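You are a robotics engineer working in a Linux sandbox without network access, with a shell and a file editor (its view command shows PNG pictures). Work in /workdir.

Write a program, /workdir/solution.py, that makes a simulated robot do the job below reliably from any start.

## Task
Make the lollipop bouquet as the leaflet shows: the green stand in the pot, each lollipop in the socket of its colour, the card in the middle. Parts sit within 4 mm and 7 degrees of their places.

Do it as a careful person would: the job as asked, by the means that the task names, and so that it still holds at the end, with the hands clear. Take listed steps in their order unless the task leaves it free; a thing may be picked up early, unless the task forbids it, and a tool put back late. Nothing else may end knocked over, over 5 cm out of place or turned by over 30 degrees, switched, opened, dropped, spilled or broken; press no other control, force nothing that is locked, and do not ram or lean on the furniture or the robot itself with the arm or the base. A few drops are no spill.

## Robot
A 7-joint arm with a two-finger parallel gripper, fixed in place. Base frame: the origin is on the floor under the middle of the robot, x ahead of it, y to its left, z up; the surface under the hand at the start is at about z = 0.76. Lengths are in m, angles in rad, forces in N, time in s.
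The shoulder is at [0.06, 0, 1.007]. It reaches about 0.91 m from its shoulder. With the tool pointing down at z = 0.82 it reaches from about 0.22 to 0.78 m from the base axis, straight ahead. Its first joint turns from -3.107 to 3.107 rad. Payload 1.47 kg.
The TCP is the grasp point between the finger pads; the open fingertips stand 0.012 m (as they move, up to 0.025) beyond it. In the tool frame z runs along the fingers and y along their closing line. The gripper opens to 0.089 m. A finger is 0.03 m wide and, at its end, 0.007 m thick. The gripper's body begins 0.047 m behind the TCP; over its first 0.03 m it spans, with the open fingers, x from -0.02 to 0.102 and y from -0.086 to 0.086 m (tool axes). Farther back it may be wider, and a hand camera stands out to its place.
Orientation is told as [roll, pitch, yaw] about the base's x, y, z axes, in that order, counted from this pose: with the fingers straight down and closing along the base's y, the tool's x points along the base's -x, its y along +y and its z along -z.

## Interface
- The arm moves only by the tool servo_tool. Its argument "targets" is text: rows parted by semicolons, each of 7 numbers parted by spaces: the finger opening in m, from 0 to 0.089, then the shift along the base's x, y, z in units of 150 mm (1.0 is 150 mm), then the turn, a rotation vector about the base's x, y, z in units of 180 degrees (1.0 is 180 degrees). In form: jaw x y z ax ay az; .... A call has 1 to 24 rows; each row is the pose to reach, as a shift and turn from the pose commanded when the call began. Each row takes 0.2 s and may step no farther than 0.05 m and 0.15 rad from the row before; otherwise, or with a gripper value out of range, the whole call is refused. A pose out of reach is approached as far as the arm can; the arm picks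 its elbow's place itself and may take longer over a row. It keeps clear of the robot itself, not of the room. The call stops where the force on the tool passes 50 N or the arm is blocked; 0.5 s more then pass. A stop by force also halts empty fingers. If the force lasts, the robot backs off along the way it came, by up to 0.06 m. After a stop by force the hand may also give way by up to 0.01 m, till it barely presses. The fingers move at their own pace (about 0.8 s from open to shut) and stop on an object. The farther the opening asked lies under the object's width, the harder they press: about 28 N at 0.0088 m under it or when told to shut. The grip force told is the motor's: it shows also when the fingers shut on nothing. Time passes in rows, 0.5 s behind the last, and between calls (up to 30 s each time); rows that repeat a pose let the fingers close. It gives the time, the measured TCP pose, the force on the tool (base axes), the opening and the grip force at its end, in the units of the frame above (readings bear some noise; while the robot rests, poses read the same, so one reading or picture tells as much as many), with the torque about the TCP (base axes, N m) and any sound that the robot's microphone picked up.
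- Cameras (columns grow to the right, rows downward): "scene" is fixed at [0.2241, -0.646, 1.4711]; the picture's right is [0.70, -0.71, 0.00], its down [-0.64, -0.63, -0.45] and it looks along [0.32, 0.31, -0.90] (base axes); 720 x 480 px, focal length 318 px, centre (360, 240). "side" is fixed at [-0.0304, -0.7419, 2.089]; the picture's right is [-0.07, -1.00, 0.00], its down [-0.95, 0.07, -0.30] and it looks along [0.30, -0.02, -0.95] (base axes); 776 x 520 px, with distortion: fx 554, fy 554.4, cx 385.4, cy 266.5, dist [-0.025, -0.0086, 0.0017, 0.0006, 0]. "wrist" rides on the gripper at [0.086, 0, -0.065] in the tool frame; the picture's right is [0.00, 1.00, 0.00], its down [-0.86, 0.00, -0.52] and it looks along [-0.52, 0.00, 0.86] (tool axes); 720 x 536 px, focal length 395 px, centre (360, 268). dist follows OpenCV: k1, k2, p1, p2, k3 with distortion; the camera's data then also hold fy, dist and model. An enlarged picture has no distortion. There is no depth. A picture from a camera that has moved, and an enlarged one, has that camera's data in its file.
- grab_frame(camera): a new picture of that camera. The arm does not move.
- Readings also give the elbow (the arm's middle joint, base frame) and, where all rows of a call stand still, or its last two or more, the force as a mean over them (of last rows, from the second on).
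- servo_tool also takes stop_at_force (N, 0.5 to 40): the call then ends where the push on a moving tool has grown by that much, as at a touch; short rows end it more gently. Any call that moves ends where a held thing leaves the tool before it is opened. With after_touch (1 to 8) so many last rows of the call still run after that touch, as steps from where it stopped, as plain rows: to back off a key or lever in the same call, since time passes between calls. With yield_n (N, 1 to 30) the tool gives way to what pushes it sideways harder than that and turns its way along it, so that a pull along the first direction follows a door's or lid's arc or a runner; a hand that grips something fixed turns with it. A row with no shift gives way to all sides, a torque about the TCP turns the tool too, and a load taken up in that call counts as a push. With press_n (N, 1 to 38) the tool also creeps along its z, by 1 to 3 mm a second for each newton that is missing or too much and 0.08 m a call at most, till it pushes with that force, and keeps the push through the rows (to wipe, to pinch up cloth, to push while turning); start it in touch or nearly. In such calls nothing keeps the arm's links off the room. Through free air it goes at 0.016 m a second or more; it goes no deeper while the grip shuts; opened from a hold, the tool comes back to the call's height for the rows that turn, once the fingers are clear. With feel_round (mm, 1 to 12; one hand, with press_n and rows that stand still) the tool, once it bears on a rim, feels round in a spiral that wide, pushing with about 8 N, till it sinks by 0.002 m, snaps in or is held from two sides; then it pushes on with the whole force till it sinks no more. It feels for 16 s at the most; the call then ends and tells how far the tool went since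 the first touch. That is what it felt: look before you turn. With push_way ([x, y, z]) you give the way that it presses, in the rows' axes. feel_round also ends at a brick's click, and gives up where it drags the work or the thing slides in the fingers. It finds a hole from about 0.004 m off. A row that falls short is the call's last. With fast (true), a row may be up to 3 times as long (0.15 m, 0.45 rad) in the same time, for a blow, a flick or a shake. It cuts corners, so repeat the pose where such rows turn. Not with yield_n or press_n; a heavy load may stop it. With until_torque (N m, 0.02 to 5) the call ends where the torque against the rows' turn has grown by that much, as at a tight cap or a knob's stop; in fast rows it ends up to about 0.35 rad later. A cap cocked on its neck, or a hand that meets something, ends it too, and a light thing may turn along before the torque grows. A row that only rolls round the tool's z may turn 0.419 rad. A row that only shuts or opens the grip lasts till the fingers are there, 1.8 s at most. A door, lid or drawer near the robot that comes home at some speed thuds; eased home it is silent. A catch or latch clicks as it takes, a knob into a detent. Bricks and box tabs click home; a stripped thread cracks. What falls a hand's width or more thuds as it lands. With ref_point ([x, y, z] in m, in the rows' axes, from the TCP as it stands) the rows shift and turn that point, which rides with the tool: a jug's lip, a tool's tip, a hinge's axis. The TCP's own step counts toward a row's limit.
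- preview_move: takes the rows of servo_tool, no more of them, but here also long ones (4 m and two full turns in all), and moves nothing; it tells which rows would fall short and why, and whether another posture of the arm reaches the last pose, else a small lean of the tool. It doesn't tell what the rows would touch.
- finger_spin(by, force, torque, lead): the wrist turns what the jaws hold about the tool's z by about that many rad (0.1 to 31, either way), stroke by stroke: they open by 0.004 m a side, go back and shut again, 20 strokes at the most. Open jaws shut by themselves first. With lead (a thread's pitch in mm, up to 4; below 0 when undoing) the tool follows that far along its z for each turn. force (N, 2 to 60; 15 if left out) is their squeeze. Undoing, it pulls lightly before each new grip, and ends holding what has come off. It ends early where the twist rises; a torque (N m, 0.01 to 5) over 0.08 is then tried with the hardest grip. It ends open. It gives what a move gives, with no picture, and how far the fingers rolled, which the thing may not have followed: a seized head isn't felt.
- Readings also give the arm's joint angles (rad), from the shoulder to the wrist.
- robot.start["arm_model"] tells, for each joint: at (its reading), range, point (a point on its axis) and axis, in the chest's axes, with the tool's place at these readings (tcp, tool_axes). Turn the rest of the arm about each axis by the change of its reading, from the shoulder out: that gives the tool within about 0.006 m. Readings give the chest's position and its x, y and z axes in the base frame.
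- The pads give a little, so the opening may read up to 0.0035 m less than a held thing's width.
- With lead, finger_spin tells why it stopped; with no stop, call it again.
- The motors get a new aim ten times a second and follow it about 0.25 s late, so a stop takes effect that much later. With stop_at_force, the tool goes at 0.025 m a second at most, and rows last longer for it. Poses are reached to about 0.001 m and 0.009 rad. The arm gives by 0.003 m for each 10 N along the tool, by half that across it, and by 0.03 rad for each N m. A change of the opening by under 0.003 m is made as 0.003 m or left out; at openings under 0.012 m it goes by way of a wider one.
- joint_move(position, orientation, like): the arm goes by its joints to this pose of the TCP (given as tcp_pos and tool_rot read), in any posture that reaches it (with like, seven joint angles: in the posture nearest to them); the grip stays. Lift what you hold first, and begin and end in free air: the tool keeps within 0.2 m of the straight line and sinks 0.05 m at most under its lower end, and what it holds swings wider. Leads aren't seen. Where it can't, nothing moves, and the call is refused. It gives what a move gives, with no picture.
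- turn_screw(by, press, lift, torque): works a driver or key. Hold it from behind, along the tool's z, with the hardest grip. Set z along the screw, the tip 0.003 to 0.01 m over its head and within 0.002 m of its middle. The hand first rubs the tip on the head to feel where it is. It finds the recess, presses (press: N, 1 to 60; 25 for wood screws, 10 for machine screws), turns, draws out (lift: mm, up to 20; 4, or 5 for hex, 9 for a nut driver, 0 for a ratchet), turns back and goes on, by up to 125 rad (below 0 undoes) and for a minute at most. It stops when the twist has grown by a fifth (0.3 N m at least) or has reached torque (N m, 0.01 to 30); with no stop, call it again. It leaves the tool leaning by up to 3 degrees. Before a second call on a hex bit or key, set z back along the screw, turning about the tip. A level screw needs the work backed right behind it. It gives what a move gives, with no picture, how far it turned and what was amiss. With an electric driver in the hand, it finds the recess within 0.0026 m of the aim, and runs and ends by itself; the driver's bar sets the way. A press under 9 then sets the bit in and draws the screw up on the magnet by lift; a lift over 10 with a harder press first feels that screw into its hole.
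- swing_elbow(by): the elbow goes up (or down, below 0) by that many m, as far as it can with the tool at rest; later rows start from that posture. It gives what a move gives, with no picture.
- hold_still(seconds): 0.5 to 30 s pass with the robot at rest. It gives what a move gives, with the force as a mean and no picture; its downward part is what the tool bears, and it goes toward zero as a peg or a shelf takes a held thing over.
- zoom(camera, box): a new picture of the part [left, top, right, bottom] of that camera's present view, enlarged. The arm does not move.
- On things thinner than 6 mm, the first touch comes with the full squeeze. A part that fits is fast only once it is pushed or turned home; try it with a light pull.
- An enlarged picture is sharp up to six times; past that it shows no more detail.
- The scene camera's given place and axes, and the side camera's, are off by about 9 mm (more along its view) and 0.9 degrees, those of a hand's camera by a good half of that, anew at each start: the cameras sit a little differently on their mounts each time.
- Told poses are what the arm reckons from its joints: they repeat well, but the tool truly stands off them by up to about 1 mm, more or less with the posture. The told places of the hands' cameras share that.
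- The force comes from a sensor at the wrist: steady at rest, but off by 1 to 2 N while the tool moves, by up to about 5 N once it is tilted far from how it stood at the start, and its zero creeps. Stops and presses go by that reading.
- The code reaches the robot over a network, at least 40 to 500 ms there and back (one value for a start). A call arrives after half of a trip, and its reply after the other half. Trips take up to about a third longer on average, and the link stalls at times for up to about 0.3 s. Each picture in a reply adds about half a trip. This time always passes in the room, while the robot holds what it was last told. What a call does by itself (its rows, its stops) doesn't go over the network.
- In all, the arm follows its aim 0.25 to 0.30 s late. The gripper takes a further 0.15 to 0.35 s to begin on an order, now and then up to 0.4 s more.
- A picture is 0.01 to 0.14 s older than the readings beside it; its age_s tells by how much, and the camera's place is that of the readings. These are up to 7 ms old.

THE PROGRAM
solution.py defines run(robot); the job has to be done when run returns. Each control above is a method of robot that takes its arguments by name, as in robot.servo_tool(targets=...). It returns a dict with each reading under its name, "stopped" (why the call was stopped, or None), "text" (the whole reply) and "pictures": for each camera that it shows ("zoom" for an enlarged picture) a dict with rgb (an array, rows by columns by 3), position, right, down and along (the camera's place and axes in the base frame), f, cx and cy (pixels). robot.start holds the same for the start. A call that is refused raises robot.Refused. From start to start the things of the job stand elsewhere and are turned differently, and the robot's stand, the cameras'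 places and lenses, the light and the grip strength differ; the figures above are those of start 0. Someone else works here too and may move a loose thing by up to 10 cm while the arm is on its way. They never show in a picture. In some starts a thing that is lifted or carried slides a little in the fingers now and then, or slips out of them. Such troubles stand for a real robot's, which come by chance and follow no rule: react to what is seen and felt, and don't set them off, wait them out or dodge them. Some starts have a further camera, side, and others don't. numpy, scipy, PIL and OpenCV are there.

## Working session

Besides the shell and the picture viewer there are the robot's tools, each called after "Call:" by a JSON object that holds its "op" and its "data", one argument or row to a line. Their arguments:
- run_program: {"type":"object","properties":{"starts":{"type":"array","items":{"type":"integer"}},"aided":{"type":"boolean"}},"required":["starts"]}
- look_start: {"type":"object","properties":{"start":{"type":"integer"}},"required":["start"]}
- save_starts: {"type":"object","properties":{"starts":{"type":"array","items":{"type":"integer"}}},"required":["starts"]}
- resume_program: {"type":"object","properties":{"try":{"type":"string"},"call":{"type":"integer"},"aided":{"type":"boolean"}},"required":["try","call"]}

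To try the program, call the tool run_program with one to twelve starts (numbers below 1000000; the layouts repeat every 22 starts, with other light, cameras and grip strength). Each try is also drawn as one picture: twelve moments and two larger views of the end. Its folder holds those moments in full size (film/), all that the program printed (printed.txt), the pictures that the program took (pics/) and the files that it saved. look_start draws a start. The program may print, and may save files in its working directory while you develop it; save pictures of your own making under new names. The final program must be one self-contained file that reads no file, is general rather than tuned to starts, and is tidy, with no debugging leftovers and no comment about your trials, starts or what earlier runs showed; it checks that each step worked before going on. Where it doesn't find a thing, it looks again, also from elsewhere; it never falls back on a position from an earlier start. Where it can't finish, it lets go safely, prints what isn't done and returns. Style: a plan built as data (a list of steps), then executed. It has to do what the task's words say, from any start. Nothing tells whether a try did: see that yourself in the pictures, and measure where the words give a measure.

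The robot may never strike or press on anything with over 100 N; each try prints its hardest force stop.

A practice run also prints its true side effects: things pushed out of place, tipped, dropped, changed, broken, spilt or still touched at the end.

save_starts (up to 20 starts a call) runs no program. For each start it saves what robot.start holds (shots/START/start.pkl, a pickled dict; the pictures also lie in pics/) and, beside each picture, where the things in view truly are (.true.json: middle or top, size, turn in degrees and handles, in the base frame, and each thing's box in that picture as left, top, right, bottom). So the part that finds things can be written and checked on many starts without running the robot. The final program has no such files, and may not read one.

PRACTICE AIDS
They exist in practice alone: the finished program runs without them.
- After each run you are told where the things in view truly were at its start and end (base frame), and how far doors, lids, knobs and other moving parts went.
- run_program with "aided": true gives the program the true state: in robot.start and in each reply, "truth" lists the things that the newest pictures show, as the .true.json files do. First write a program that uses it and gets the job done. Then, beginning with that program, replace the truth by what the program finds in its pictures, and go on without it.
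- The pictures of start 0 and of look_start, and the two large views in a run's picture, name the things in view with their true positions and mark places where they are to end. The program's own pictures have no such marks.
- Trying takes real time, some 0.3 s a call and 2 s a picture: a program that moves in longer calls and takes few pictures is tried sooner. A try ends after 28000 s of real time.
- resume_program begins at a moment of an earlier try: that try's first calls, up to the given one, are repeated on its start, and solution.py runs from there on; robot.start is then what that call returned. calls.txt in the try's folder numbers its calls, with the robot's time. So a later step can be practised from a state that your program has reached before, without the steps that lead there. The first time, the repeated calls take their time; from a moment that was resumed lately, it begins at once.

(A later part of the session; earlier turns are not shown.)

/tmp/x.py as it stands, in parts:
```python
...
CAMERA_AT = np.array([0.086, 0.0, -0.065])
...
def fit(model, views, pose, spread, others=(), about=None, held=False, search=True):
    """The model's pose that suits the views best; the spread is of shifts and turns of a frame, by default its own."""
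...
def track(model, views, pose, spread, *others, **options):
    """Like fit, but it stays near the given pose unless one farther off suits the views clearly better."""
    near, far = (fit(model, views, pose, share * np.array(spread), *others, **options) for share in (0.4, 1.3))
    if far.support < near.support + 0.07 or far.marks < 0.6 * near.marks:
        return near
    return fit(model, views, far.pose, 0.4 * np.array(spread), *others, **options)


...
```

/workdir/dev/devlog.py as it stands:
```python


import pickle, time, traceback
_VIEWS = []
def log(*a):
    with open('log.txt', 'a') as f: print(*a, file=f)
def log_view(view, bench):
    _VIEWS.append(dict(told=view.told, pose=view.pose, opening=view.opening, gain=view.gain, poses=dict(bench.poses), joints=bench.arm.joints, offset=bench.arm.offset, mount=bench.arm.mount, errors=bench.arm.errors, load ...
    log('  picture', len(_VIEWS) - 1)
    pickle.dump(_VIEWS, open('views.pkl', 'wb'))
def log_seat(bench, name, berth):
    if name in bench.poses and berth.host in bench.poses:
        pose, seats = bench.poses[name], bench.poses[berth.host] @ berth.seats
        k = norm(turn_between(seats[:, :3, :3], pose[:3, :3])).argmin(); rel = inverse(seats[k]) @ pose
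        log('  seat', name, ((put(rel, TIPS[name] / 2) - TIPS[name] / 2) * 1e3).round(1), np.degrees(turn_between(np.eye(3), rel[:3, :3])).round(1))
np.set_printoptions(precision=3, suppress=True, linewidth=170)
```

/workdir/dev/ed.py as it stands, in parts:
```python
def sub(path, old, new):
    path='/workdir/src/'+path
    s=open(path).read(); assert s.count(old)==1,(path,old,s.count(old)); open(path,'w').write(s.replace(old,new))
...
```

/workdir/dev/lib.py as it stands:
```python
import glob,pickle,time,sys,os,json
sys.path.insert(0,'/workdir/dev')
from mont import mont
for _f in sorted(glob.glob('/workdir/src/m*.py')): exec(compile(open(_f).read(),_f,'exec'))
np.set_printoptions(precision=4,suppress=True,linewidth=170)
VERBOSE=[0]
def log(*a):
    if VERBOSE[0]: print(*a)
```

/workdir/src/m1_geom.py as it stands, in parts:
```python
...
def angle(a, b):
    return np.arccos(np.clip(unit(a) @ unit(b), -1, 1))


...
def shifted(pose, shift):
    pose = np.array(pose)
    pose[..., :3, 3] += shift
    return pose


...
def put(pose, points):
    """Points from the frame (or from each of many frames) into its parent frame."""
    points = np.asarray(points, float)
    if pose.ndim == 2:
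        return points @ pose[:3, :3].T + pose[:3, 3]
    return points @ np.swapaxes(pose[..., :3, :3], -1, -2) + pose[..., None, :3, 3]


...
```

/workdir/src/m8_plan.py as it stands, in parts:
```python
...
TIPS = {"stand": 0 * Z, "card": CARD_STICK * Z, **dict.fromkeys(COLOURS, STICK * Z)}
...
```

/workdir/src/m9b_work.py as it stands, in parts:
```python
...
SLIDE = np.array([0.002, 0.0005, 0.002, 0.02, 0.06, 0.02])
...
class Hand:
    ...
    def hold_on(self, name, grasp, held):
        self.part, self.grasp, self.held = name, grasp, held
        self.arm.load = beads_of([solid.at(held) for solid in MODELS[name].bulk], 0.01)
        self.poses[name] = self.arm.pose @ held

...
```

```bash
cd /workdir; ls; wc -l src/* solution.py; grep -n "def inspect" -A45 src/m9b_work.py; grep -n "def seize" -A45 src/m9b_work.py; grep -n "def mend_hold" -A40 src/m9b_work.py
```

```text
dev
pics
runs
shots
solution.py
src
src_bak_020
src_bak_025
src_bak_027
src_bak_032
src_bak_039
start0
    16 src/m0_head.py
   201 src/m1_geom.py
    79 src/m2_parts.py
   104 src/m3_kin.py
   130 src/m4_view.py
   167 src/m5_fit.py
   104 src/m5b_models.py
   221 src/m6_find.py
   149 src/m7_arm.py
   335 src/m8_plan.py
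   191 src/m9_bench.py
   378 src/m9b_work.py
  2051 solution.py
  4126 total
52:    def inspect(self):
53-        """Takes a picture and finds how the part lies in the fingers; the picture before helps if it agrees."""
54-        if not self.gripping(self.grasp.hold):
55-            raise Lost(f"{title(self.part)} left the fingers")
56-        view = self.bench.picture()
57-        others = [solid.at(inverse(view.tool)) for solid in solids_of(self.poses, but=[self.part, *FLOOR])]
58-        model, glimpse, pads = MODELS[self.part], view.in_hand(), frame(PADS)
59-        found = track(model, [glimpse], self.held, 2.5 * SLIDE, others, pads, held=True)
60-        if self.glimpse:
61-            both = fit(model, [glimpse, self.glimpse], found.pose, SLIDE, others, pads, held=True)
62-            found = both if both.support > 0.88 * found.support else found
63-        log("  held", self.part, round(found.support, 2), found.marks, "at", (found.pose[:3, 3] * 1e3).round(1), "tip", (put(found.pose, TIPS[self.part]) * 1e3).round(1), "turn", np.degrees(turn_between(self.held[:3, :3], found.pose[:3, :3])).round(1))
64-        if found.support < 0.35:
65-            raise Trouble(f"{title(self.part)} does not show in the fingers")
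66-        self.glimpse = glimpse
67-        self.hold_on(self.part, self.grasp, found.pose)
68-        return view
69-
70-    def close_in(self, name, grasp):
71-        """Brings the fingers to their place at the part by sight, and tells how the part lies to the tool."""
72-        arm, relative = self.arm, inverse(self.poses[name]) @ grasp.tool
73-        arm.grip(min(arm.jaw, grasp.hold.opening))
74-        self.travel(grasp.posture)
75-        arm.grip(grasp.hold.opening)
76-        self.refuge = [arm.pose]
77-        views = []
78-        for _ in range(2):
79-            views.append(self.bench.picture())
80-            self.bench.refit(name, views)
81-            tool = self.poses[name] @ relative
82-            if norm(tool[:3, 3] - grasp.tool[:3, 3]) > 0.008:
83-                raise Lost(f"{title(name)} has moved")
84-            self.refuge = [shifted(tool, grasp.hover)]
85-            arm.glide(shifted(tool, 0.45 * grasp.hover), step=0.005, stop_at_force=4)
86-        self.tried[name].append(tool)
87-        if arm.move(tool, step=0.003, stop_at_force=4):
88-            if norm(arm.pose[:3, 3] - tool[:3, 3]) > 0.003:
89-                raise Trouble("the fingers met something")
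90-            arm.glide(shifted(arm.pose, 0.001 * unit(grasp.hover)))
91-        self.bench.refit(name, [*views, self.bench.picture()])
92-        return inverse(relative)
93-
94-    def seize(self, name, grasp):
95-        held = self.close_in(name, grasp)
96-        self.arm.grip(max(grasp.hold.width - 0.012, 0))
97-        if not self.gripping(grasp.hold):
94:    def seize(self, name, grasp):
95-        held = self.close_in(name, grasp)
96-        self.arm.grip(max(grasp.hold.width - 0.012, 0))
97-        if not self.gripping(grasp.hold):
98-            self.arm.grip(grasp.hold.opening)
99-            raise Lost(f"the fingers missed {title(name)}")
100-        self.hold_on(name, grasp, held)
101-
102-    def shove(self, name, grasp):
103-        log("== shove", name, round(grasp.room, 2), (self.poses["board"][:3, :3].T @ grasp.lift * 1e3).round())
104-        self.close_in(name, grasp)
105-        self.refuge.insert(0, self.arm.pose)
106-        self.arm.move(shifted(self.arm.pose, grasp.lift), step=0.003, stop_at_force=6)
107-        self.withdraw()
108-
109-    def lift(self):
110-        start = self.arm.pose
111-        top = shifted(start, self.grasp.lift)
112-        if self.arm.move(top, step=0.005, stop_at_force=12) and self.gripping(self.grasp.hold):
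113-            self.arm.move(start, step=0.005, stop_at_force=6)
114-            self.let_go()
115-            raise Trouble("the part does not come up")
116-        self.refuge = []
117-        self.inspect()
118-
119-    def tool_for(self, berth, seat, height=0.0):
120-        """The tool's pose that holds the part this far over a seat."""
121-        return self.poses[berth.host] @ shifted(seat, -height * berth.way) @ inverse(self.held)
122-
123-    def aim(self, berth, seat):
124-        """Brings the part just over the berth's mouth by sight; False if the way needs planning anew."""
125-        planned = self.tool_for(berth, seat, berth.depth + 0.005)
126-        for _ in range(5):
127-            view = self.inspect()
128-            seen = not berth.depth or self.bench.refit(berth.host, [view])
129-            tool = self.tool_for(berth, seat, berth.depth + (0.005 if seen else 0.015))
130-            if norm(tool[:3, 3] - planned[:3, 3]) > 0.018:
131-                return False
132-            change = norm(tool[:3, 3] - self.arm.pose[:3, 3])
133-            self.refuge = [self.tool_for(berth, seat, berth.depth + 0.035)]
134-            self.arm.glide(tool, step=0.005, stop_at_force=5)
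135-            if change < 0.002 or not berth.depth:
136-                break
137-        return True
138-
139-    def mend_hold(self, berth, seat):
139:    def mend_hold(self, berth, seat):
140-        """Finds how the part has swung in the fingers from where its tip bears on the mouth; False if it does not.
141-
142-        The camera tells the tip's line of sight, and the touch tells how far along that line it is."""
143-        host, tip = inverse(self.arm.pose) @ self.poses[berth.host], put(self.held, TIPS[self.part])
144-        way, sight = host[:3, :3] @ berth.way, unit(tip - CAMERA_AT)
145-        height = (put(host @ seat, TIPS[self.part]) - tip) @ way - berth.depth
146-        if abs(height) > 0.007:
147-            return False
148-        felt = tip + height * sight / max(sight @ way, 0.35)
149-        swung = frame(PADS, spin(np.cross(unit(tip - PADS), unit(felt - PADS)))) @ shifted(self.held, -PADS)
150-        log("mend", round(height * 1e3, 1), ((felt - tip) * 1e3).round(1))
151-        self.hold_on(self.part, self.grasp, shifted(swung, felt - put(swung, TIPS[self.part])))
152-        return True
153-
154-    def push(self, berth, seat):
155-        """Lowers the part until it bears, and tells whether it is then in its seat."""
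156-        for _ in range(3):
157-            self.arm.move(self.tool_for(berth, seat, -0.002), step=0.002, stop_at_force=6)
158-            log("push", self.part, "short", round((self.tool_for(berth, seat)[:3, 3] - self.arm.pose[:3, 3]) @ self.poses[berth.host][:3, :3] @ berth.way * 1e3, 1))
159-            if not berth.depth:
160-                self.hold_on(self.part, self.grasp, self.held)
161-                return self.bench.sits(self.part, berth, 0.012, 20)
162-            self.glimpse = None
163-            self.bench.refit(berth.host, [self.inspect()])
164-            log_seat(self.bench, self.part, berth)
165-            if self.bench.sits(self.part, berth, 0.0045, 6):
166-                return True
167-            if not self.mend_hold(berth, seat):
168-                break
169-            self.arm.glide(self.tool_for(berth, seat, berth.depth + 0.004), step=0.002, stop_at_force=5)
170-        return False
171-
172-    def bring(self, berth):
173-        """Puts the held part into the berth."""
174-        name = self.part
175-        for _ in range(5):
176-            self.withdraw()
177-            self.hold_on(name, self.grasp, self.held)
178-            delivery = self.planner(name).delivery([self.grasp._replace(tool=self.arm.pose)], berth)
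179-            if not delivery:
```

```bash
cd /workdir; cat dev/s9.py; cat dev/mk.sh; cat dev/ed.py
```

```text
import sys; sys.path.insert(0,'/workdir/dev')
from lib import *
import re
from PIL import Image
def load(run):
    V=pickle.load(open(f'{run}/views.pkl','rb'))
    files=sorted(glob.glob(f'{run}/pics/*_wrist.png'),key=lambda f:int(f.split('/')[-1].split('_')[0]))[1:]
    def get(k):
        d=V[k]; pic=json.load(open(files[k][:-3]+'json')); pic['rgb']=np.array(Image.open(files[k]).convert('RGB'))
        v=View(pic,d['offset'],d['opening'],d['joints']); v.gain=d['gain']; v.pose=d['pose']; v.tool=d['pose']@inverse(d['mount'])@inverse(NOMINAL_MOUNT)
        return v,d['poses']
    return get
def carries(run,name):
    out=[];cur=None;k=None
    for l in open(run+'/log.txt'):
        if l.startswith('== '):
            cur=dict(pre=None,held=[],push=None) if l.startswith(f'== carry {name} stand') else None
            if cur: out.append(cur)
        elif l.startswith('  picture'): k=int(l.split()[1])
        elif cur and cur['push'] is None:
            if l.startswith('  refit '+name) and not cur['held']: cur['pre']=k
            if l.startswith('  held'): cur['held'].append(k)
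            if l.startswith('push'): cur['push']=float(l.split()[3])
    return [c for c in out if c['push'] is not None]
pads=frame(PADS)
def seq(name,pics,held0,mode):
    held=anchor=held0; last=None; model=MODELS[name]
    for view,poses in pics:
        others=[s.at(inverse(view.tool)) for s in solids_of(poses,but=[name,*FLOOR])]; g=view.in_hand()
        start=held if mode==0 else anchor
        found=track(model,[g],start,2.5*SLIDE,others,pads,held=True)
        if last:
            both=fit(model,[g,last],found.pose,SLIDE,others,pads,held=True) if mode<2 else track(model,[g,last],start,2.5*SLIDE,others,pads,held=True)
            found=both if both.support>0.88*found.support else found
        last=g; held=found.pose
        if angle(put(held,TIPS[name])-CAMERA_AT,put(anchor,TIPS[name])-CAMERA_AT)>0.015: anchor=held
    d=put(held,TIPS[name])-put(held0,TIPS[name])
    return f"[{d[0]*1e3:5.1f} {d[1]*1e3:4.1f} {d[2]*1e3:5.1f} {np.degrees(turn_between(held0[:3,:3],held[:3,:3]))[1]:5.1f}]"
if __name__=='__main__':
  name=sys.argv[1]
  for run in sorted(sum((glob.glob('/workdir/runs/'+a) for a in sys.argv[2:]),[])):
    get=load(run)
    for c in carries(run,name):
        pics=[get(k) for k in c['held']]
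        held0=inverse(get(c['pre'])[0].tool)@pics[0][1][name]
        print(run.split('/')[-1].ljust(13),len(pics),f"{c['push']:5.1f}",*[seq(name,pics,held0,m) for m in (0,1,2)],flush=True)
#!/bin/sh
cd /workdir; cat src/m*.py dev/devlog.py > solution.py; python3 -m py_compile solution.py && python3 -m pyflakes solution.py 2>/dev/null; rm -rf __pycache__
def sub(path, old, new):
    path='/workdir/src/'+path
    s=open(path).read(); assert s.count(old)==1,(path,old,s.count(old)); open(path,'w').write(s.replace(old,new))
def between(path, a, b, new):
    path='/workdir/src/'+path
    s=open(path).read(); assert s.count(a)==1,(a,s.count(a)); i=s.index(a); j=s.index(b,i) if b else len(s); open(path,'w').write(s[:i]+new+s[j:])
```

```bash
cd /workdir; sed -n 1,52p src/m9b_work.py; echo ...; sed -n 172,380p src/m9b_work.py
```

```text
# ---------------------------------------------------------------- handling the parts

# How far a part may have moved in the fingers, along and about the tool's axes.
SLIDE = np.array([0.002, 0.0005, 0.002, 0.02, 0.06, 0.02])
PADS = 0.015 * Z


class Hand:
    """Takes parts and puts them into berths."""

    def __init__(self, robot):
        self.arm = Arm(robot)
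        self.bench = Bench(self.arm)
        self.poses = self.bench.poses
        self.part = self.grasp = self.held = self.glimpse = None
        self.refuge = []
        self.tried = defaultdict(list)

    def planner(self, name):
        return Planner(self.arm.kinematics, self.poses, name, self.tried[name])

    def travel(self, posture):
        self.refuge = []
        self.arm.travel(posture, solids_of(self.poses, but=[self.part]))

    def withdraw(self):
        """Goes back into free air."""
        while self.refuge:
            self.arm.move(self.refuge.pop(0), step=0.01, stop_at_force=15)

    def gripping(self, hold):
        return 0.4 * hold.width < self.arm.width and abs(self.arm.width - hold.width) < 0.005

    def hold_on(self, name, grasp, held):
        self.part, self.grasp, self.held = name, grasp, held
        self.arm.load = beads_of([solid.at(held) for solid in MODELS[name].bulk], 0.01)
        self.poses[name] = self.arm.pose @ held

    def let_go(self):
        self.poses[self.part] = self.arm.pose @ self.held
        self.part, self.glimpse, self.arm.load = None, None, NO_LOAD
        self.arm.grip(self.grasp.hold.opening)

    def release(self):
        """Opens the fingers and draws them back."""
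        self.let_go()
        self.refuge = [shifted(self.arm.pose, -0.06 * self.arm.pose[:3, 2])]
        self.withdraw()

    def inspect(self):
...
    def bring(self, berth):
        """Puts the held part into the berth."""
        name = self.part
        for _ in range(5):
            self.withdraw()
            self.hold_on(name, self.grasp, self.held)
            delivery = self.planner(name).delivery([self.grasp._replace(tool=self.arm.pose)], berth)
            if not delivery:
                raise Trouble(f"{title(name)} cannot be brought to its place as it is held")
            try:
                self.travel(delivery.posture)
                if self.aim(berth, delivery.seat) and self.push(berth, delivery.seat):
                    return self.release()
            except NoWay:
                continue
            except Lost:
                if not self.gripping(self.grasp.hold):
                    raise
                self.look_around()
        raise Trouble(f"{title(name)} does not go in")

    def carry(self, name, delivery, berth):
        log("== carry", name, berth.host, delivery.grasp.hold[0], delivery.grasp.hold.opening, round(delivery.grasp.room, 2), round(delivery.merit, 2))
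        disturbed = self.bench.touching(name)
        self.seize(name, delivery.grasp)
        self.lift()
        self.bring(berth)
        if (name, berth.host) != ("card", "stand"):
            self.bench.confirm(name)
        self.bench.survey(disturbed)

    def look_around(self):
        """Finds all things anew but the one in the hand."""
        self.withdraw()
        self.poses.pop(self.part, None)
        self.bench.survey([name for name in THINGS if name != self.part])

    def put_down(self):
        """Puts the held part aside: at rest if it can, else as it is held, else right below."""
        self.hold_on(self.part, self.grasp, self.held)
        planner = self.planner(self.part)
        as_held = self.poses["board"][:3, :3].T @ planner.pose[:3, :3]
        for berth in (planner.parking(), planner.clearing(as_held)):
            try:
                return self.bring(berth)
            except Trouble:
                log(traceback.format_exc())
                if not self.gripping(self.grasp.hold):
                    return self.let_go()
        top = self.arm.pose
        self.arm.move(shifted(top, (BOARD_TOP - top[2, 3]) * Z), step=0.005, stop_at_force=4)
        self.let_go()
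        self.refuge = [top]

    def recover(self, name):
        """After a trouble with a part: gets the hand empty and clear, and finds the things anew."""
        self.withdraw()
        if self.part:
            self.arm.follow([self.arm.pose])
            if self.gripping(self.grasp.hold):
                self.put_down()
            else:
                self.let_go()
        try:
            self.look_around()
            self.bench.examine([name], put(self.poses[name], TIPS[name] / 2))
        except Trouble as trouble:
            print(f"Trouble while looking around: {trouble}.")
            log(traceback.format_exc())


# ---------------------------------------------------------------- the steps
# A step's action is tried until its check holds. It is told how often it was tried before, and dares more each time.

def lay_aside(hand, name, least=0.0, tight=False):
    """Lays a part down where it is easy to take; False if there is no grasp on it with the least room."""
    planner = hand.planner(name)
    berth = planner.parking()
    delivery = planner.choose(berth, tight)
    if not delivery or delivery.grasp.room < least:
        return False
    hand.carry(name, delivery, berth)
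    return True


def make_room(hand, name):
    """Lays aside a loose lollipop near the part, if it can; the nearest of those that lie on top goes first."""
    near = hand.bench.touching(name, 0.045)
    return any(lay_aside(hand, colour) for colour in sorted(near, key=lambda c: len(hand.planner(c).pinned_by())))


def free_lollipop(hand, colour, tries):
    """Gets a lollipop out of a tight spot: by a safe grasp, by clearing round it, by a shove or by a narrow grasp."""
    if hand.planner(colour).pinned_by() and make_room(hand, colour):
        return
    if lay_aside(hand, colour, least=0.2 - 0.05 * tries, tight=True) or make_room(hand, colour):
        return
    shove = next(hand.planner(colour).grasps(SHOVE), None)
    if shove:
        hand.shove(colour, shove)
        hand.look_around()
    elif not lay_aside(hand, colour, tight=True):
        raise Trouble("no grasp was found")


def place_stand(hand, name, tries):
    planner, berth = hand.planner(name), BERTHS[name]
    if planner.pinned_by() and tries < 3 and make_room(hand, name):
        return
    toward_back = (hand.poses["pot"] @ berth.seats)[:, :3, 1] @ hand.poses["board"][:3, 1]
    for seats in (berth.seats[[toward_back.argmax()]], berth.seats):
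        choice = berth._replace(seats=seats)
        delivery = planner.choose(choice)
        if delivery:
            return hand.carry(name, delivery, choice)
        if tries < 2 and make_room(hand, name):
            return
    if not lay_aside(hand, name, tight=True):
        raise Trouble("no grasp was found")


def place_lollipop(hand, colour, tries):
    planner, berth = hand.planner(colour), BERTHS[colour]
    if planner.pinned_by() and tries < 4:
        return
    delivery = planner.choose(berth)
    log("plan", colour, tries, delivery and round(delivery.merit, 2))
    if delivery and delivery.merit > 2.2 - 1.2 * tries:
        hand.carry(colour, delivery, berth)
    elif tries:
        free_lollipop(hand, colour, tries - 1)


def insert_card(hand, name, _tries):
    for entry in CARD_ENTRIES:
        delivery = hand.planner(name).choose(entry)
        if delivery:
            hand.carry(name, delivery, entry)
            hand.poses[name] = hand.poses[name] @ frame((POST_DEPTH - entry.depth) * Z)
            return hand.bench.review()
    if not lay_aside(hand, name, tight=True):
        raise Trouble("no grasp was found")


def turn_card(hand, name, _tries):
    """Turns the card toward its place by a stroke that the arm can make: in the fingers, or else by a push."""
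    berth, planner = BERTHS[name], hand.planner(name)
    turn = turn_between(planner.pose[:3, :3], (hand.poses["stand"] @ berth.seats[0])[:3, :3]) @ Z
    for stroke in (3.2, 1.2, 0.6, 0.3):
        seat = upright((0, 0, 0), np.clip(turn, -stroke, stroke) - turn) @ berth.seats[0]
        goal = hand.poses["stand"] @ seat
        if grasp := planner.turning_grasp(goal):
            log("== turn", np.degrees(turn).round(1), stroke, grasp.hold.solid, round(grasp.merit, 2))
            hand.seize(name, grasp)
            goal[:2, 3] = hand.poses[name][:2, 3]
            hand.arm.move(goal @ inverse(hand.held), step=0.002, stop_at_force=6)
            hand.release()
            return hand.bench.review()
        if stroke < 0.7 and (push := planner.turning_push(goal)):
            log("== turn", np.degrees(turn).round(1), stroke, "push", round(push.merit, 2))
            hand.shove(name, push)
            return hand.bench.review()
    raise Trouble("no grasp was found")


# Stages follow the leaflet's order; within a stage the order is free. Stage 0 only prepares, and may be given up.
Step = namedtuple("Step", "stage words part action check")
PLAN = [
    *(Step(0, f"{title(colour)} within reach", colour, free_lollipop, Bench.within_reach) for colour in COLOURS),
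    Step(1, "the green stand in the pot", "stand", place_stand, Bench.seated),
    *(Step(2, f"{title(colour)} in its socket", colour, place_lollipop, Bench.seated) for colour in COLOURS),
    Step(3, "the card in the middle", "card", insert_card, Bench.in_post),
    Step(4, "the card facing the red lollipop", "card", turn_card, Bench.seated),
]
MOST_TRIES, MOST_PREPARING = 12, 4


def open_steps(plan, bench):
    return [step for step in plan if not step.check(bench, step.part)]


def execute(plan, hand):
    tries = dict.fromkeys(plan, 0)
    while steps := open_steps([step for step in plan if step.stage or tries[step] < MOST_PREPARING], hand.bench):
        step = min(steps, key=lambda step: (step.stage, tries[step]))
        if tries[step] >= MOST_TRIES:
            return
        try:
            step.action(hand, step.part, tries[step])
        except Trouble as trouble:
            print(f"Trouble with {step.words}: {trouble}.")
            log(traceback.format_exc())
            hand.recover(step.part)
        tries[step] += 1 if step.part in hand.poses else 3
        log_seat(hand.bench, step.part, BERTHS[step.part])


def run(robot):
    hand = Hand(robot)
    try:
        hand.bench.discover()
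        execute(PLAN, hand)
        hand.arm.face(hand.poses["pot"][:3, 3], 0.48, Z, solids_of(hand.poses))
    except Trouble as trouble:
        print(f"Stopped: {trouble}.")
    left = open_steps([step for step in PLAN if step.stage], hand.bench)
    print("Not done: " + "; ".join(step.words for step in left) + "." if left else "The bouquet is done.")
```

```bash
cd /workdir; (time python3 dev/s9.py red '039*') 2>&1 | tail -15;  python3 dev/s9.py yellow '039*'; cat src/m9_bench.py
```

```text
039_start166  3   0.3 [  0.2 -0.4   0.2  -1.3] [  0.2 -0.4   0.2  -1.3] [  0.1 -0.4   0.2  -1.3]
039_start167  3   0.3 [ -1.1 -0.0   1.6   0.3] [ -1.1 -0.0   1.6   0.3] [ -1.1 -0.0   1.6   0.3]
039_start168  3  -0.5 [  0.8  0.7  -1.2   1.4] [  0.8  0.7  -1.2   1.4] [  0.8  0.7  -1.2   1.4]
039_start170  3  -0.1 [  0.3  0.9   0.5  -1.8] [  0.3  0.9   0.5  -1.8] [  0.3  0.9   0.5  -1.8]
039_start171  4   0.3 [ -0.5  0.8   0.6  -0.1] [ -0.5  0.8   0.6  -0.1] [ -0.5  0.8   0.6  -0.1]
039_start174  4  -0.4 [  1.2 -1.8   0.0   0.0] [  1.2 -1.8   0.0   0.0] [  1.2 -1.8   0.0   0.0]
039_start175  3  -0.1 [  1.1  0.5   0.2  -1.0] [  1.1  0.5   0.2  -1.0] [  1.1  0.5   0.2  -0.9]
039_start188  3  -0.4 [  0.5 -0.1  -0.4  -1.5] [  0.5 -0.1  -0.4  -1.5] [  0.5 -0.1  -0.4  -1.5]

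real	0m16.181s
user	0m16.253s
sys	0m0.084s
039_start166  3   0.2 [  0.7 -0.1  -1.2  -0.3] [  0.7 -0.1  -1.2  -0.3] [  0.7 -0.1  -1.2  -0.2]
039_start167  3   0.2 [  0.5 -0.1   1.5   0.5] [  0.5 -0.1   1.5   0.5] [  0.5 -0.1   1.5   0.5]
039_start168  3  -0.2 [  0.4  0.5  -0.7  -0.1] [  0.4  0.5  -0.7  -0.1] [  0.4  0.5  -0.7  -0.1]
039_start170  3   0.4 [ -0.7  1.4  -0.2   1.1] [ -0.8  1.4  -0.2   1.1] [ -0.8  1.4  -0.2   1.1]
039_start171  3  -0.0 [ -0.2 -0.6   0.7   0.6] [ -0.2 -0.6   0.7   0.6] [ -0.2 -0.6   0.7   0.6]
039_start174  3  -0.3 [ -0.9  0.3   1.4  -0.1] [ -0.9  0.3   1.4  -0.1] [ -0.9  0.3   1.4  -0.1]
039_start175  3  -0.1 [ -0.1 -0.2   0.6   0.3] [ -0.1 -0.2   0.6   0.3] [ -0.1 -0.2   0.6   0.2]
039_start188  3   0.0 [ -0.2  0.6   0.2   0.3] [ -0.2  0.6   0.2   0.3] [ -0.2  0.6   0.2   0.3]


# ---------------------------------------------------------------- keeping track of the things

# Each stop of a tour has the camera's place, 0.38 m over the board, and the point on the board that it looks at.
TOURS = [[((-0.36, -0.14), (-0.31, -0.05)), ((-0.30, 0.10), (-0.28, -0.05)), ((-0.05, 0.10), (-0.05, -0.07)),
          ((0.20, 0.07), (0.15, -0.07)), ((0.18, -0.18), (0.17, -0.04)), ((-0.08, -0.15), (-0.08, -0.05))],
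         [((-0.16, -0.10), (-0.10, 0.08)), ((0.12, -0.10), (0.10, 0.08)), ((0.30, -0.08), (0.30, 0.08)),
          ((0.04, -0.02), (0.00, -0.10)), ((-0.22, 0.00), (-0.30, 0.05)), ((-0.45, 0.05), (-0.48, 0.02)),
          ((-0.48, -0.15), (-0.45, -0.05))]]

# What the arm keeps clear of, in the board's frame, before it has seen the things.
UNSEEN = [box((-1.0, 0.45), (-0.2, 1.0), (-0.05, 0.0)), box((-0.4, 0.3), (0.15, 0.4), (0, 0.27)),
          box((-0.4, 0.3), (-0.15, 0.15), (0, 0.09)), box((0.12, 0.36), (-0.05, 0.15), (0, 0.2))]

# Where the arm looks, and what it keeps clear of, in the base frame, while it does not know where the board is.
LOOKS_ALL_ROUND = [(0.62 * heading(azimuth) + BOARD_TOP * Z, 0.48, heading(azimuth + np.pi, 1.15))
                   for azimuth in np.radians(range(-100, 101, 40))]
UNKNOWN = box((-1.0, 1.0), (-1.0, 1.0), (0, BOARD_TOP + 0.27))

# How far from its seat a part may be seen, in metres and degrees; a lollipop this near can only be in its socket.
SEATED = {"stand": (0.0035, 5.0), "card": (0.0035, 3.5), **dict.fromkeys(COLOURS, (0.005, 6.0))}


class Lost(Trouble):
    """A thing is not where it was."""


def title(name):
    return f"the {name} lollipop" if name in COLOURS else f"the {name}"


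class Poses(dict):
    """The poses of the things that have been found, by their names."""

    def __missing__(self, name):
        raise Lost(f"{title(name)} was not found")


class Bench:
    """Where the things are, kept up to date with the hand camera."""

    def __init__(self, arm):
        self.arm, self.poses = arm, Poses()
        self.gain = np.ones(3, np.float32)

    def picture(self):
        view = self.arm.picture()
        view.gain = self.gain
        log_view(view, self)
        return view

    def look(self, sights, solids):
        """Pictures of targets, each from a distance and a side, as far as the arm gets there."""
        views = []
        for target, distance, side in sights:
            if self.arm.face(target, distance, side, solids):
                views.append(self.picture())
                views[-1].load = self.arm.load
        return views

    def tour(self, stops, board, solids):
        ends = [put(board, [[*eye, 0.38], [*target, 0]]) for eye, target in stops]
        return self.look([(target, norm(eye - target), eye - target) for eye, target in ends],
                         solids + [solid.at(board) for solid in UNSEEN])

    def find_board(self):
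        """The board's pose and views of it, which also tell how the hand camera sits."""
        arm = self.arm
        seen = [View(picture) for picture in arm.robot.start["pictures"].values()]
        for _ in range(3):
            board = spot_board(seen, arm.kinematics.shoulder)
            views = self.tour(TOURS[0], board, [])
            if len(views) > 2:
                arm.mount, arm.errors, board = calibrate(views, board, arm.kinematics)
                log("calibrated", round(board.support, 2), (arm.errors * 1e3).round(1), len(views))
                if board.support > 0.5:
                    return board.pose, views
            seen += views + self.look(LOOKS_ALL_ROUND, [UNKNOWN])
        raise Trouble("the work board was not found")

    def discover(self):
        """Finds the workplace and the things on it."""
        board, views = self.find_board()
        self.gain = white_balance(views, board)
        for view in views:
            view.gain = self.gain
        table = fit(MODELS["table"], views, board, (0.03, 0.015, 0, 0, 0, 0.025)).pose
        leaflet = fit(MODELS["leaflet"], views, table @ frame((0.045, 0.173, 0)), (0.02, 0.008, 0, 0, 0, 0.01)).pose
        self.poses.update(board=board, table=table, gifts=table, leaflet=leaflet)
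        self.survey(self.find(THINGS, views), TOURS[::-1])

    def find(self, names, views):
        """Finds these things in the views, first where they were, and tells which of them it could not find."""
        if not views:
            raise Trouble("there is no place to look from")
        missing = []
        for name in names:
            former = [self.poses.pop(name)] if name in self.poses else []
            seats = []
            if name in BERTHS and BERTHS[name].host in self.poses:
                seats = self.poses[BERTHS[name].host] @ BERTHS[name].seats[:4 if name == "stand" else 1]
            pose = Finder(views, self.poses).find(name, [*former, *seats])
            if pose is None:
                missing.append(name)
                continue
            # The card's faces look alike; it is taken to have turned the shorter way.
            reversed_card = name == "card" and former and pose[:3, 1] @ former[0][:3, 1] < 0
            self.poses[name] = pose @ upright((0, 0, 0), np.pi) if reversed_card else pose
            log("found", name, None if pose is None else (local(self.poses["board"], pose[:3, 3]) * 1e3).round(1))
        return missing

    def survey(self, names, tours=TOURS):
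        """Looks for these things from one set of places, and for those still missing from the next."""
        for stops in tours:
            if names:
                names = self.find(names, self.tour(stops, self.poses["board"], solids_of(self.poses)))

    def examine(self, names, middle):
        """Finds these things anew from near their middle: from above and from two sides."""
        sides = np.array([heading(-2.4, 0.8), heading(-0.7, 0.8), Z]) @ self.poses["board"][:3, :3].T
        self.survey(self.find(names, self.look([(middle, 0.26, side) for side in sides], solids_of(self.poses))))

    def review(self):
        self.examine(BOUQUET, put(self.poses["pot"], 0.15 * Z))

    def refit(self, name, views):
        """Makes a thing's pose more exact from close views, and tells whether they show enough of it for that."""
        model, others = MODELS[name], solids_of(self.poses, but=[name, *FLOOR])
        found = newest = track(model, views, self.poses[name], SPREADS[name], others)
        if len(views) > 1:
            newest = fit(model, views[-1:], found.pose, 0.3 * np.array(SPREADS[name]), others, search=False)
        log("  refit", name, round(min(found.support, newest.support), 2), newest.marks, (local(self.poses[name], found.pose[:3, 3]) * 1e3).round(1), np.degrees(turn_between(np.eye(3), (inverse(self.poses[name]) @ found.pose)[:3, :3])).round(1))
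        if newest.marks < 20:
            return False
        if min(found.support, newest.support) < 0.45:
            raise Lost(f"{title(name)} is not where it was")
        riders = [part for part in BERTHS if BERTHS[part].host == name and self.seated(part)]
        for part in riders:
            self.poses[part] = found.pose @ inverse(self.poses[name]) @ self.poses[part]
        if name == "stand" and self.seated(name):
            self.poses["pot"] = found.pose @ inverse(self.poses[name]) @ self.poses["pot"]
        self.poses[name] = found.pose
        return True

    def confirm(self, name):
        """Looks whether a part that was just let go has stayed there; a seated one is taken to lie on its seat."""
        released = self.poses[name]
        was_seated = self.seated(name)
        self.refit(name, [self.picture()])
        if was_seated and self.sits(name, BERTHS[name], 0.006, 6):
            self.poses[name] = released

    def sits(self, name, berth, shift, turn):
        """Whether a part lies within a shift and a turn (in degrees) of a seat in the berth."""
        if name not in self.poses or berth.host not in self.poses:
            return False
        pose, seats = self.poses[name], self.poses[berth.host] @ berth.seats
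        shifts = norm(put(seats, [TIPS[name] / 2])[:, 0] - put(pose, TIPS[name] / 2))
        turns = norm(turn_between(seats[:, :3, :3], pose[:3, :3]))
        if name in COLOURS:
            turns = angle(seats[:, :3, 2], pose[:3, 2])
        return bool(((shifts < shift) & (turns < np.radians(turn))).any())

    def seated(self, name):
        """Whether a part sits in its place in the bouquet."""
        return self.sits(name, BERTHS[name], *SEATED[name])

    def touching(self, name, gap=0.003):
        """The loose lollipops within this gap of a part, the nearest first."""
        own, beads = solids_of(self.poses, [name]), beads_of(LOLLIPOP, 0.002)
        gaps = {colour: clearance(self.poses[colour], beads, own)[0] for colour in COLOURS
                if colour != name and colour in self.poses and not self.seated(colour)}
        return [colour for colour in sorted(gaps, key=gaps.get) if gaps[colour] < gap]

    def within_reach(self, colour):
        """Whether a lollipop will still be easy to take when the rest of the bouquet stands."""
        if self.seated(colour) or not {colour, "pot"} <= self.poses.keys():
            return True
        gone = {"stand", *COLOURS} - {colour, *self.touching(colour)}
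        poses = {name: pose for name, pose in self.poses.items() if name not in gone}
        planner = Planner(self.arm.kinematics, {**poses, "bouquet": poses["pot"]}, colour)
        return any(grasp.room > 0.15 for hold in HOLDS[colour] if not hold.tight
                   for grasp in itertools.islice(planner.grasps(hold), 30))

    def in_post(self, name):
        """Whether the card's stick stands in the post, however deep and however turned."""
        if name not in self.poses or "stand" not in self.poses:
            return False
        tip = local(self.poses["stand"] @ POST, put(self.poses[name], TIPS[name]))
        return bool(stands_in_hole(self.poses[name]) and norm(tip[:2]) < 0.006 and tip[2] > 0.01)
```

```bash
cd /workdir/dev; cat > e35.py <<'EOF'
from ed import *
f='m9b_work.py'
sub(f,"self.part = self.grasp = self.held = self.glimpse = None","self.part = self.grasp = self.held = self.anchor = self.glimpse = None")
sub(f,'''        """Takes a picture and finds how the part lies in the fingers; the picture before helps if it agrees."""
''','''        """Takes a picture and finds how the part lies in the fingers; the picture before helps if it agrees.

        Depth shows poorly, so each fit starts from the same anchor until the tip's line of sight changes."""
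''')
sub(f,"found = track(model, [glimpse], self.held, 2.5 * SLIDE, others, pads, held=True)","found = track(model, [glimpse], self.anchor, 2.5 * SLIDE, others, pads, held=True)")
sub(f,"both = fit(model, [glimpse, self.glimpse], found.pose, SLIDE, others, pads, held=True)","both = track(model, [glimpse, self.glimpse], self.anchor, 2.5 * SLIDE, others, pads, held=True)")
sub(f,'''        self.glimpse = glimpse
        self.hold_on(self.part, self.grasp, found.pose)
''','''        if angle(*(put(pose, TIPS[self.part]) - CAMERA_AT for pose in (found.pose, self.anchor))) > 0.015:
            self.anchor = found.pose
        self.glimpse = glimpse
        self.hold_on(self.part, self.grasp, found.pose)
''')
sub(f,'''        self.hold_on(name, grasp, held)

    def shove''','''        self.anchor = held
        self.hold_on(name, grasp, held)

    def shove''')
sub(f,'''        self.hold_on(self.part, self.grasp, shifted(swung, felt - put(swung, TIPS[self.part])))
''','''        self.anchor = shifted(swung, felt - put(swung, TIPS[self.part]))
        self.hold_on(self.part, self.grasp, self.anchor)
''')
EOF
python3 e35.py && cd .. && sh dev/mk.sh; grep -n "def angle" -A6 src/m1_geom.py; python3 -c "
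for l in [15,18,19,0,1,2,3,4,5,6,7,8,9,10,11]: print(l, 220+l)"
```

```text
26:def angle(a, b):
27-    return np.arccos(np.clip(unit(a) @ unit(b), -1, 1))
28-
29-
30-def heading(azimuth, elevation=0.0):
31-    azimuth, elevation = np.broadcast_arrays(azimuth, elevation)
32-    flat = np.cos(elevation)
15 235
18 238
19 239
0 220
1 221
2 222
3 223
4 224
5 225
6 226
7 227
8 228
9 229
10 230
11 231
```

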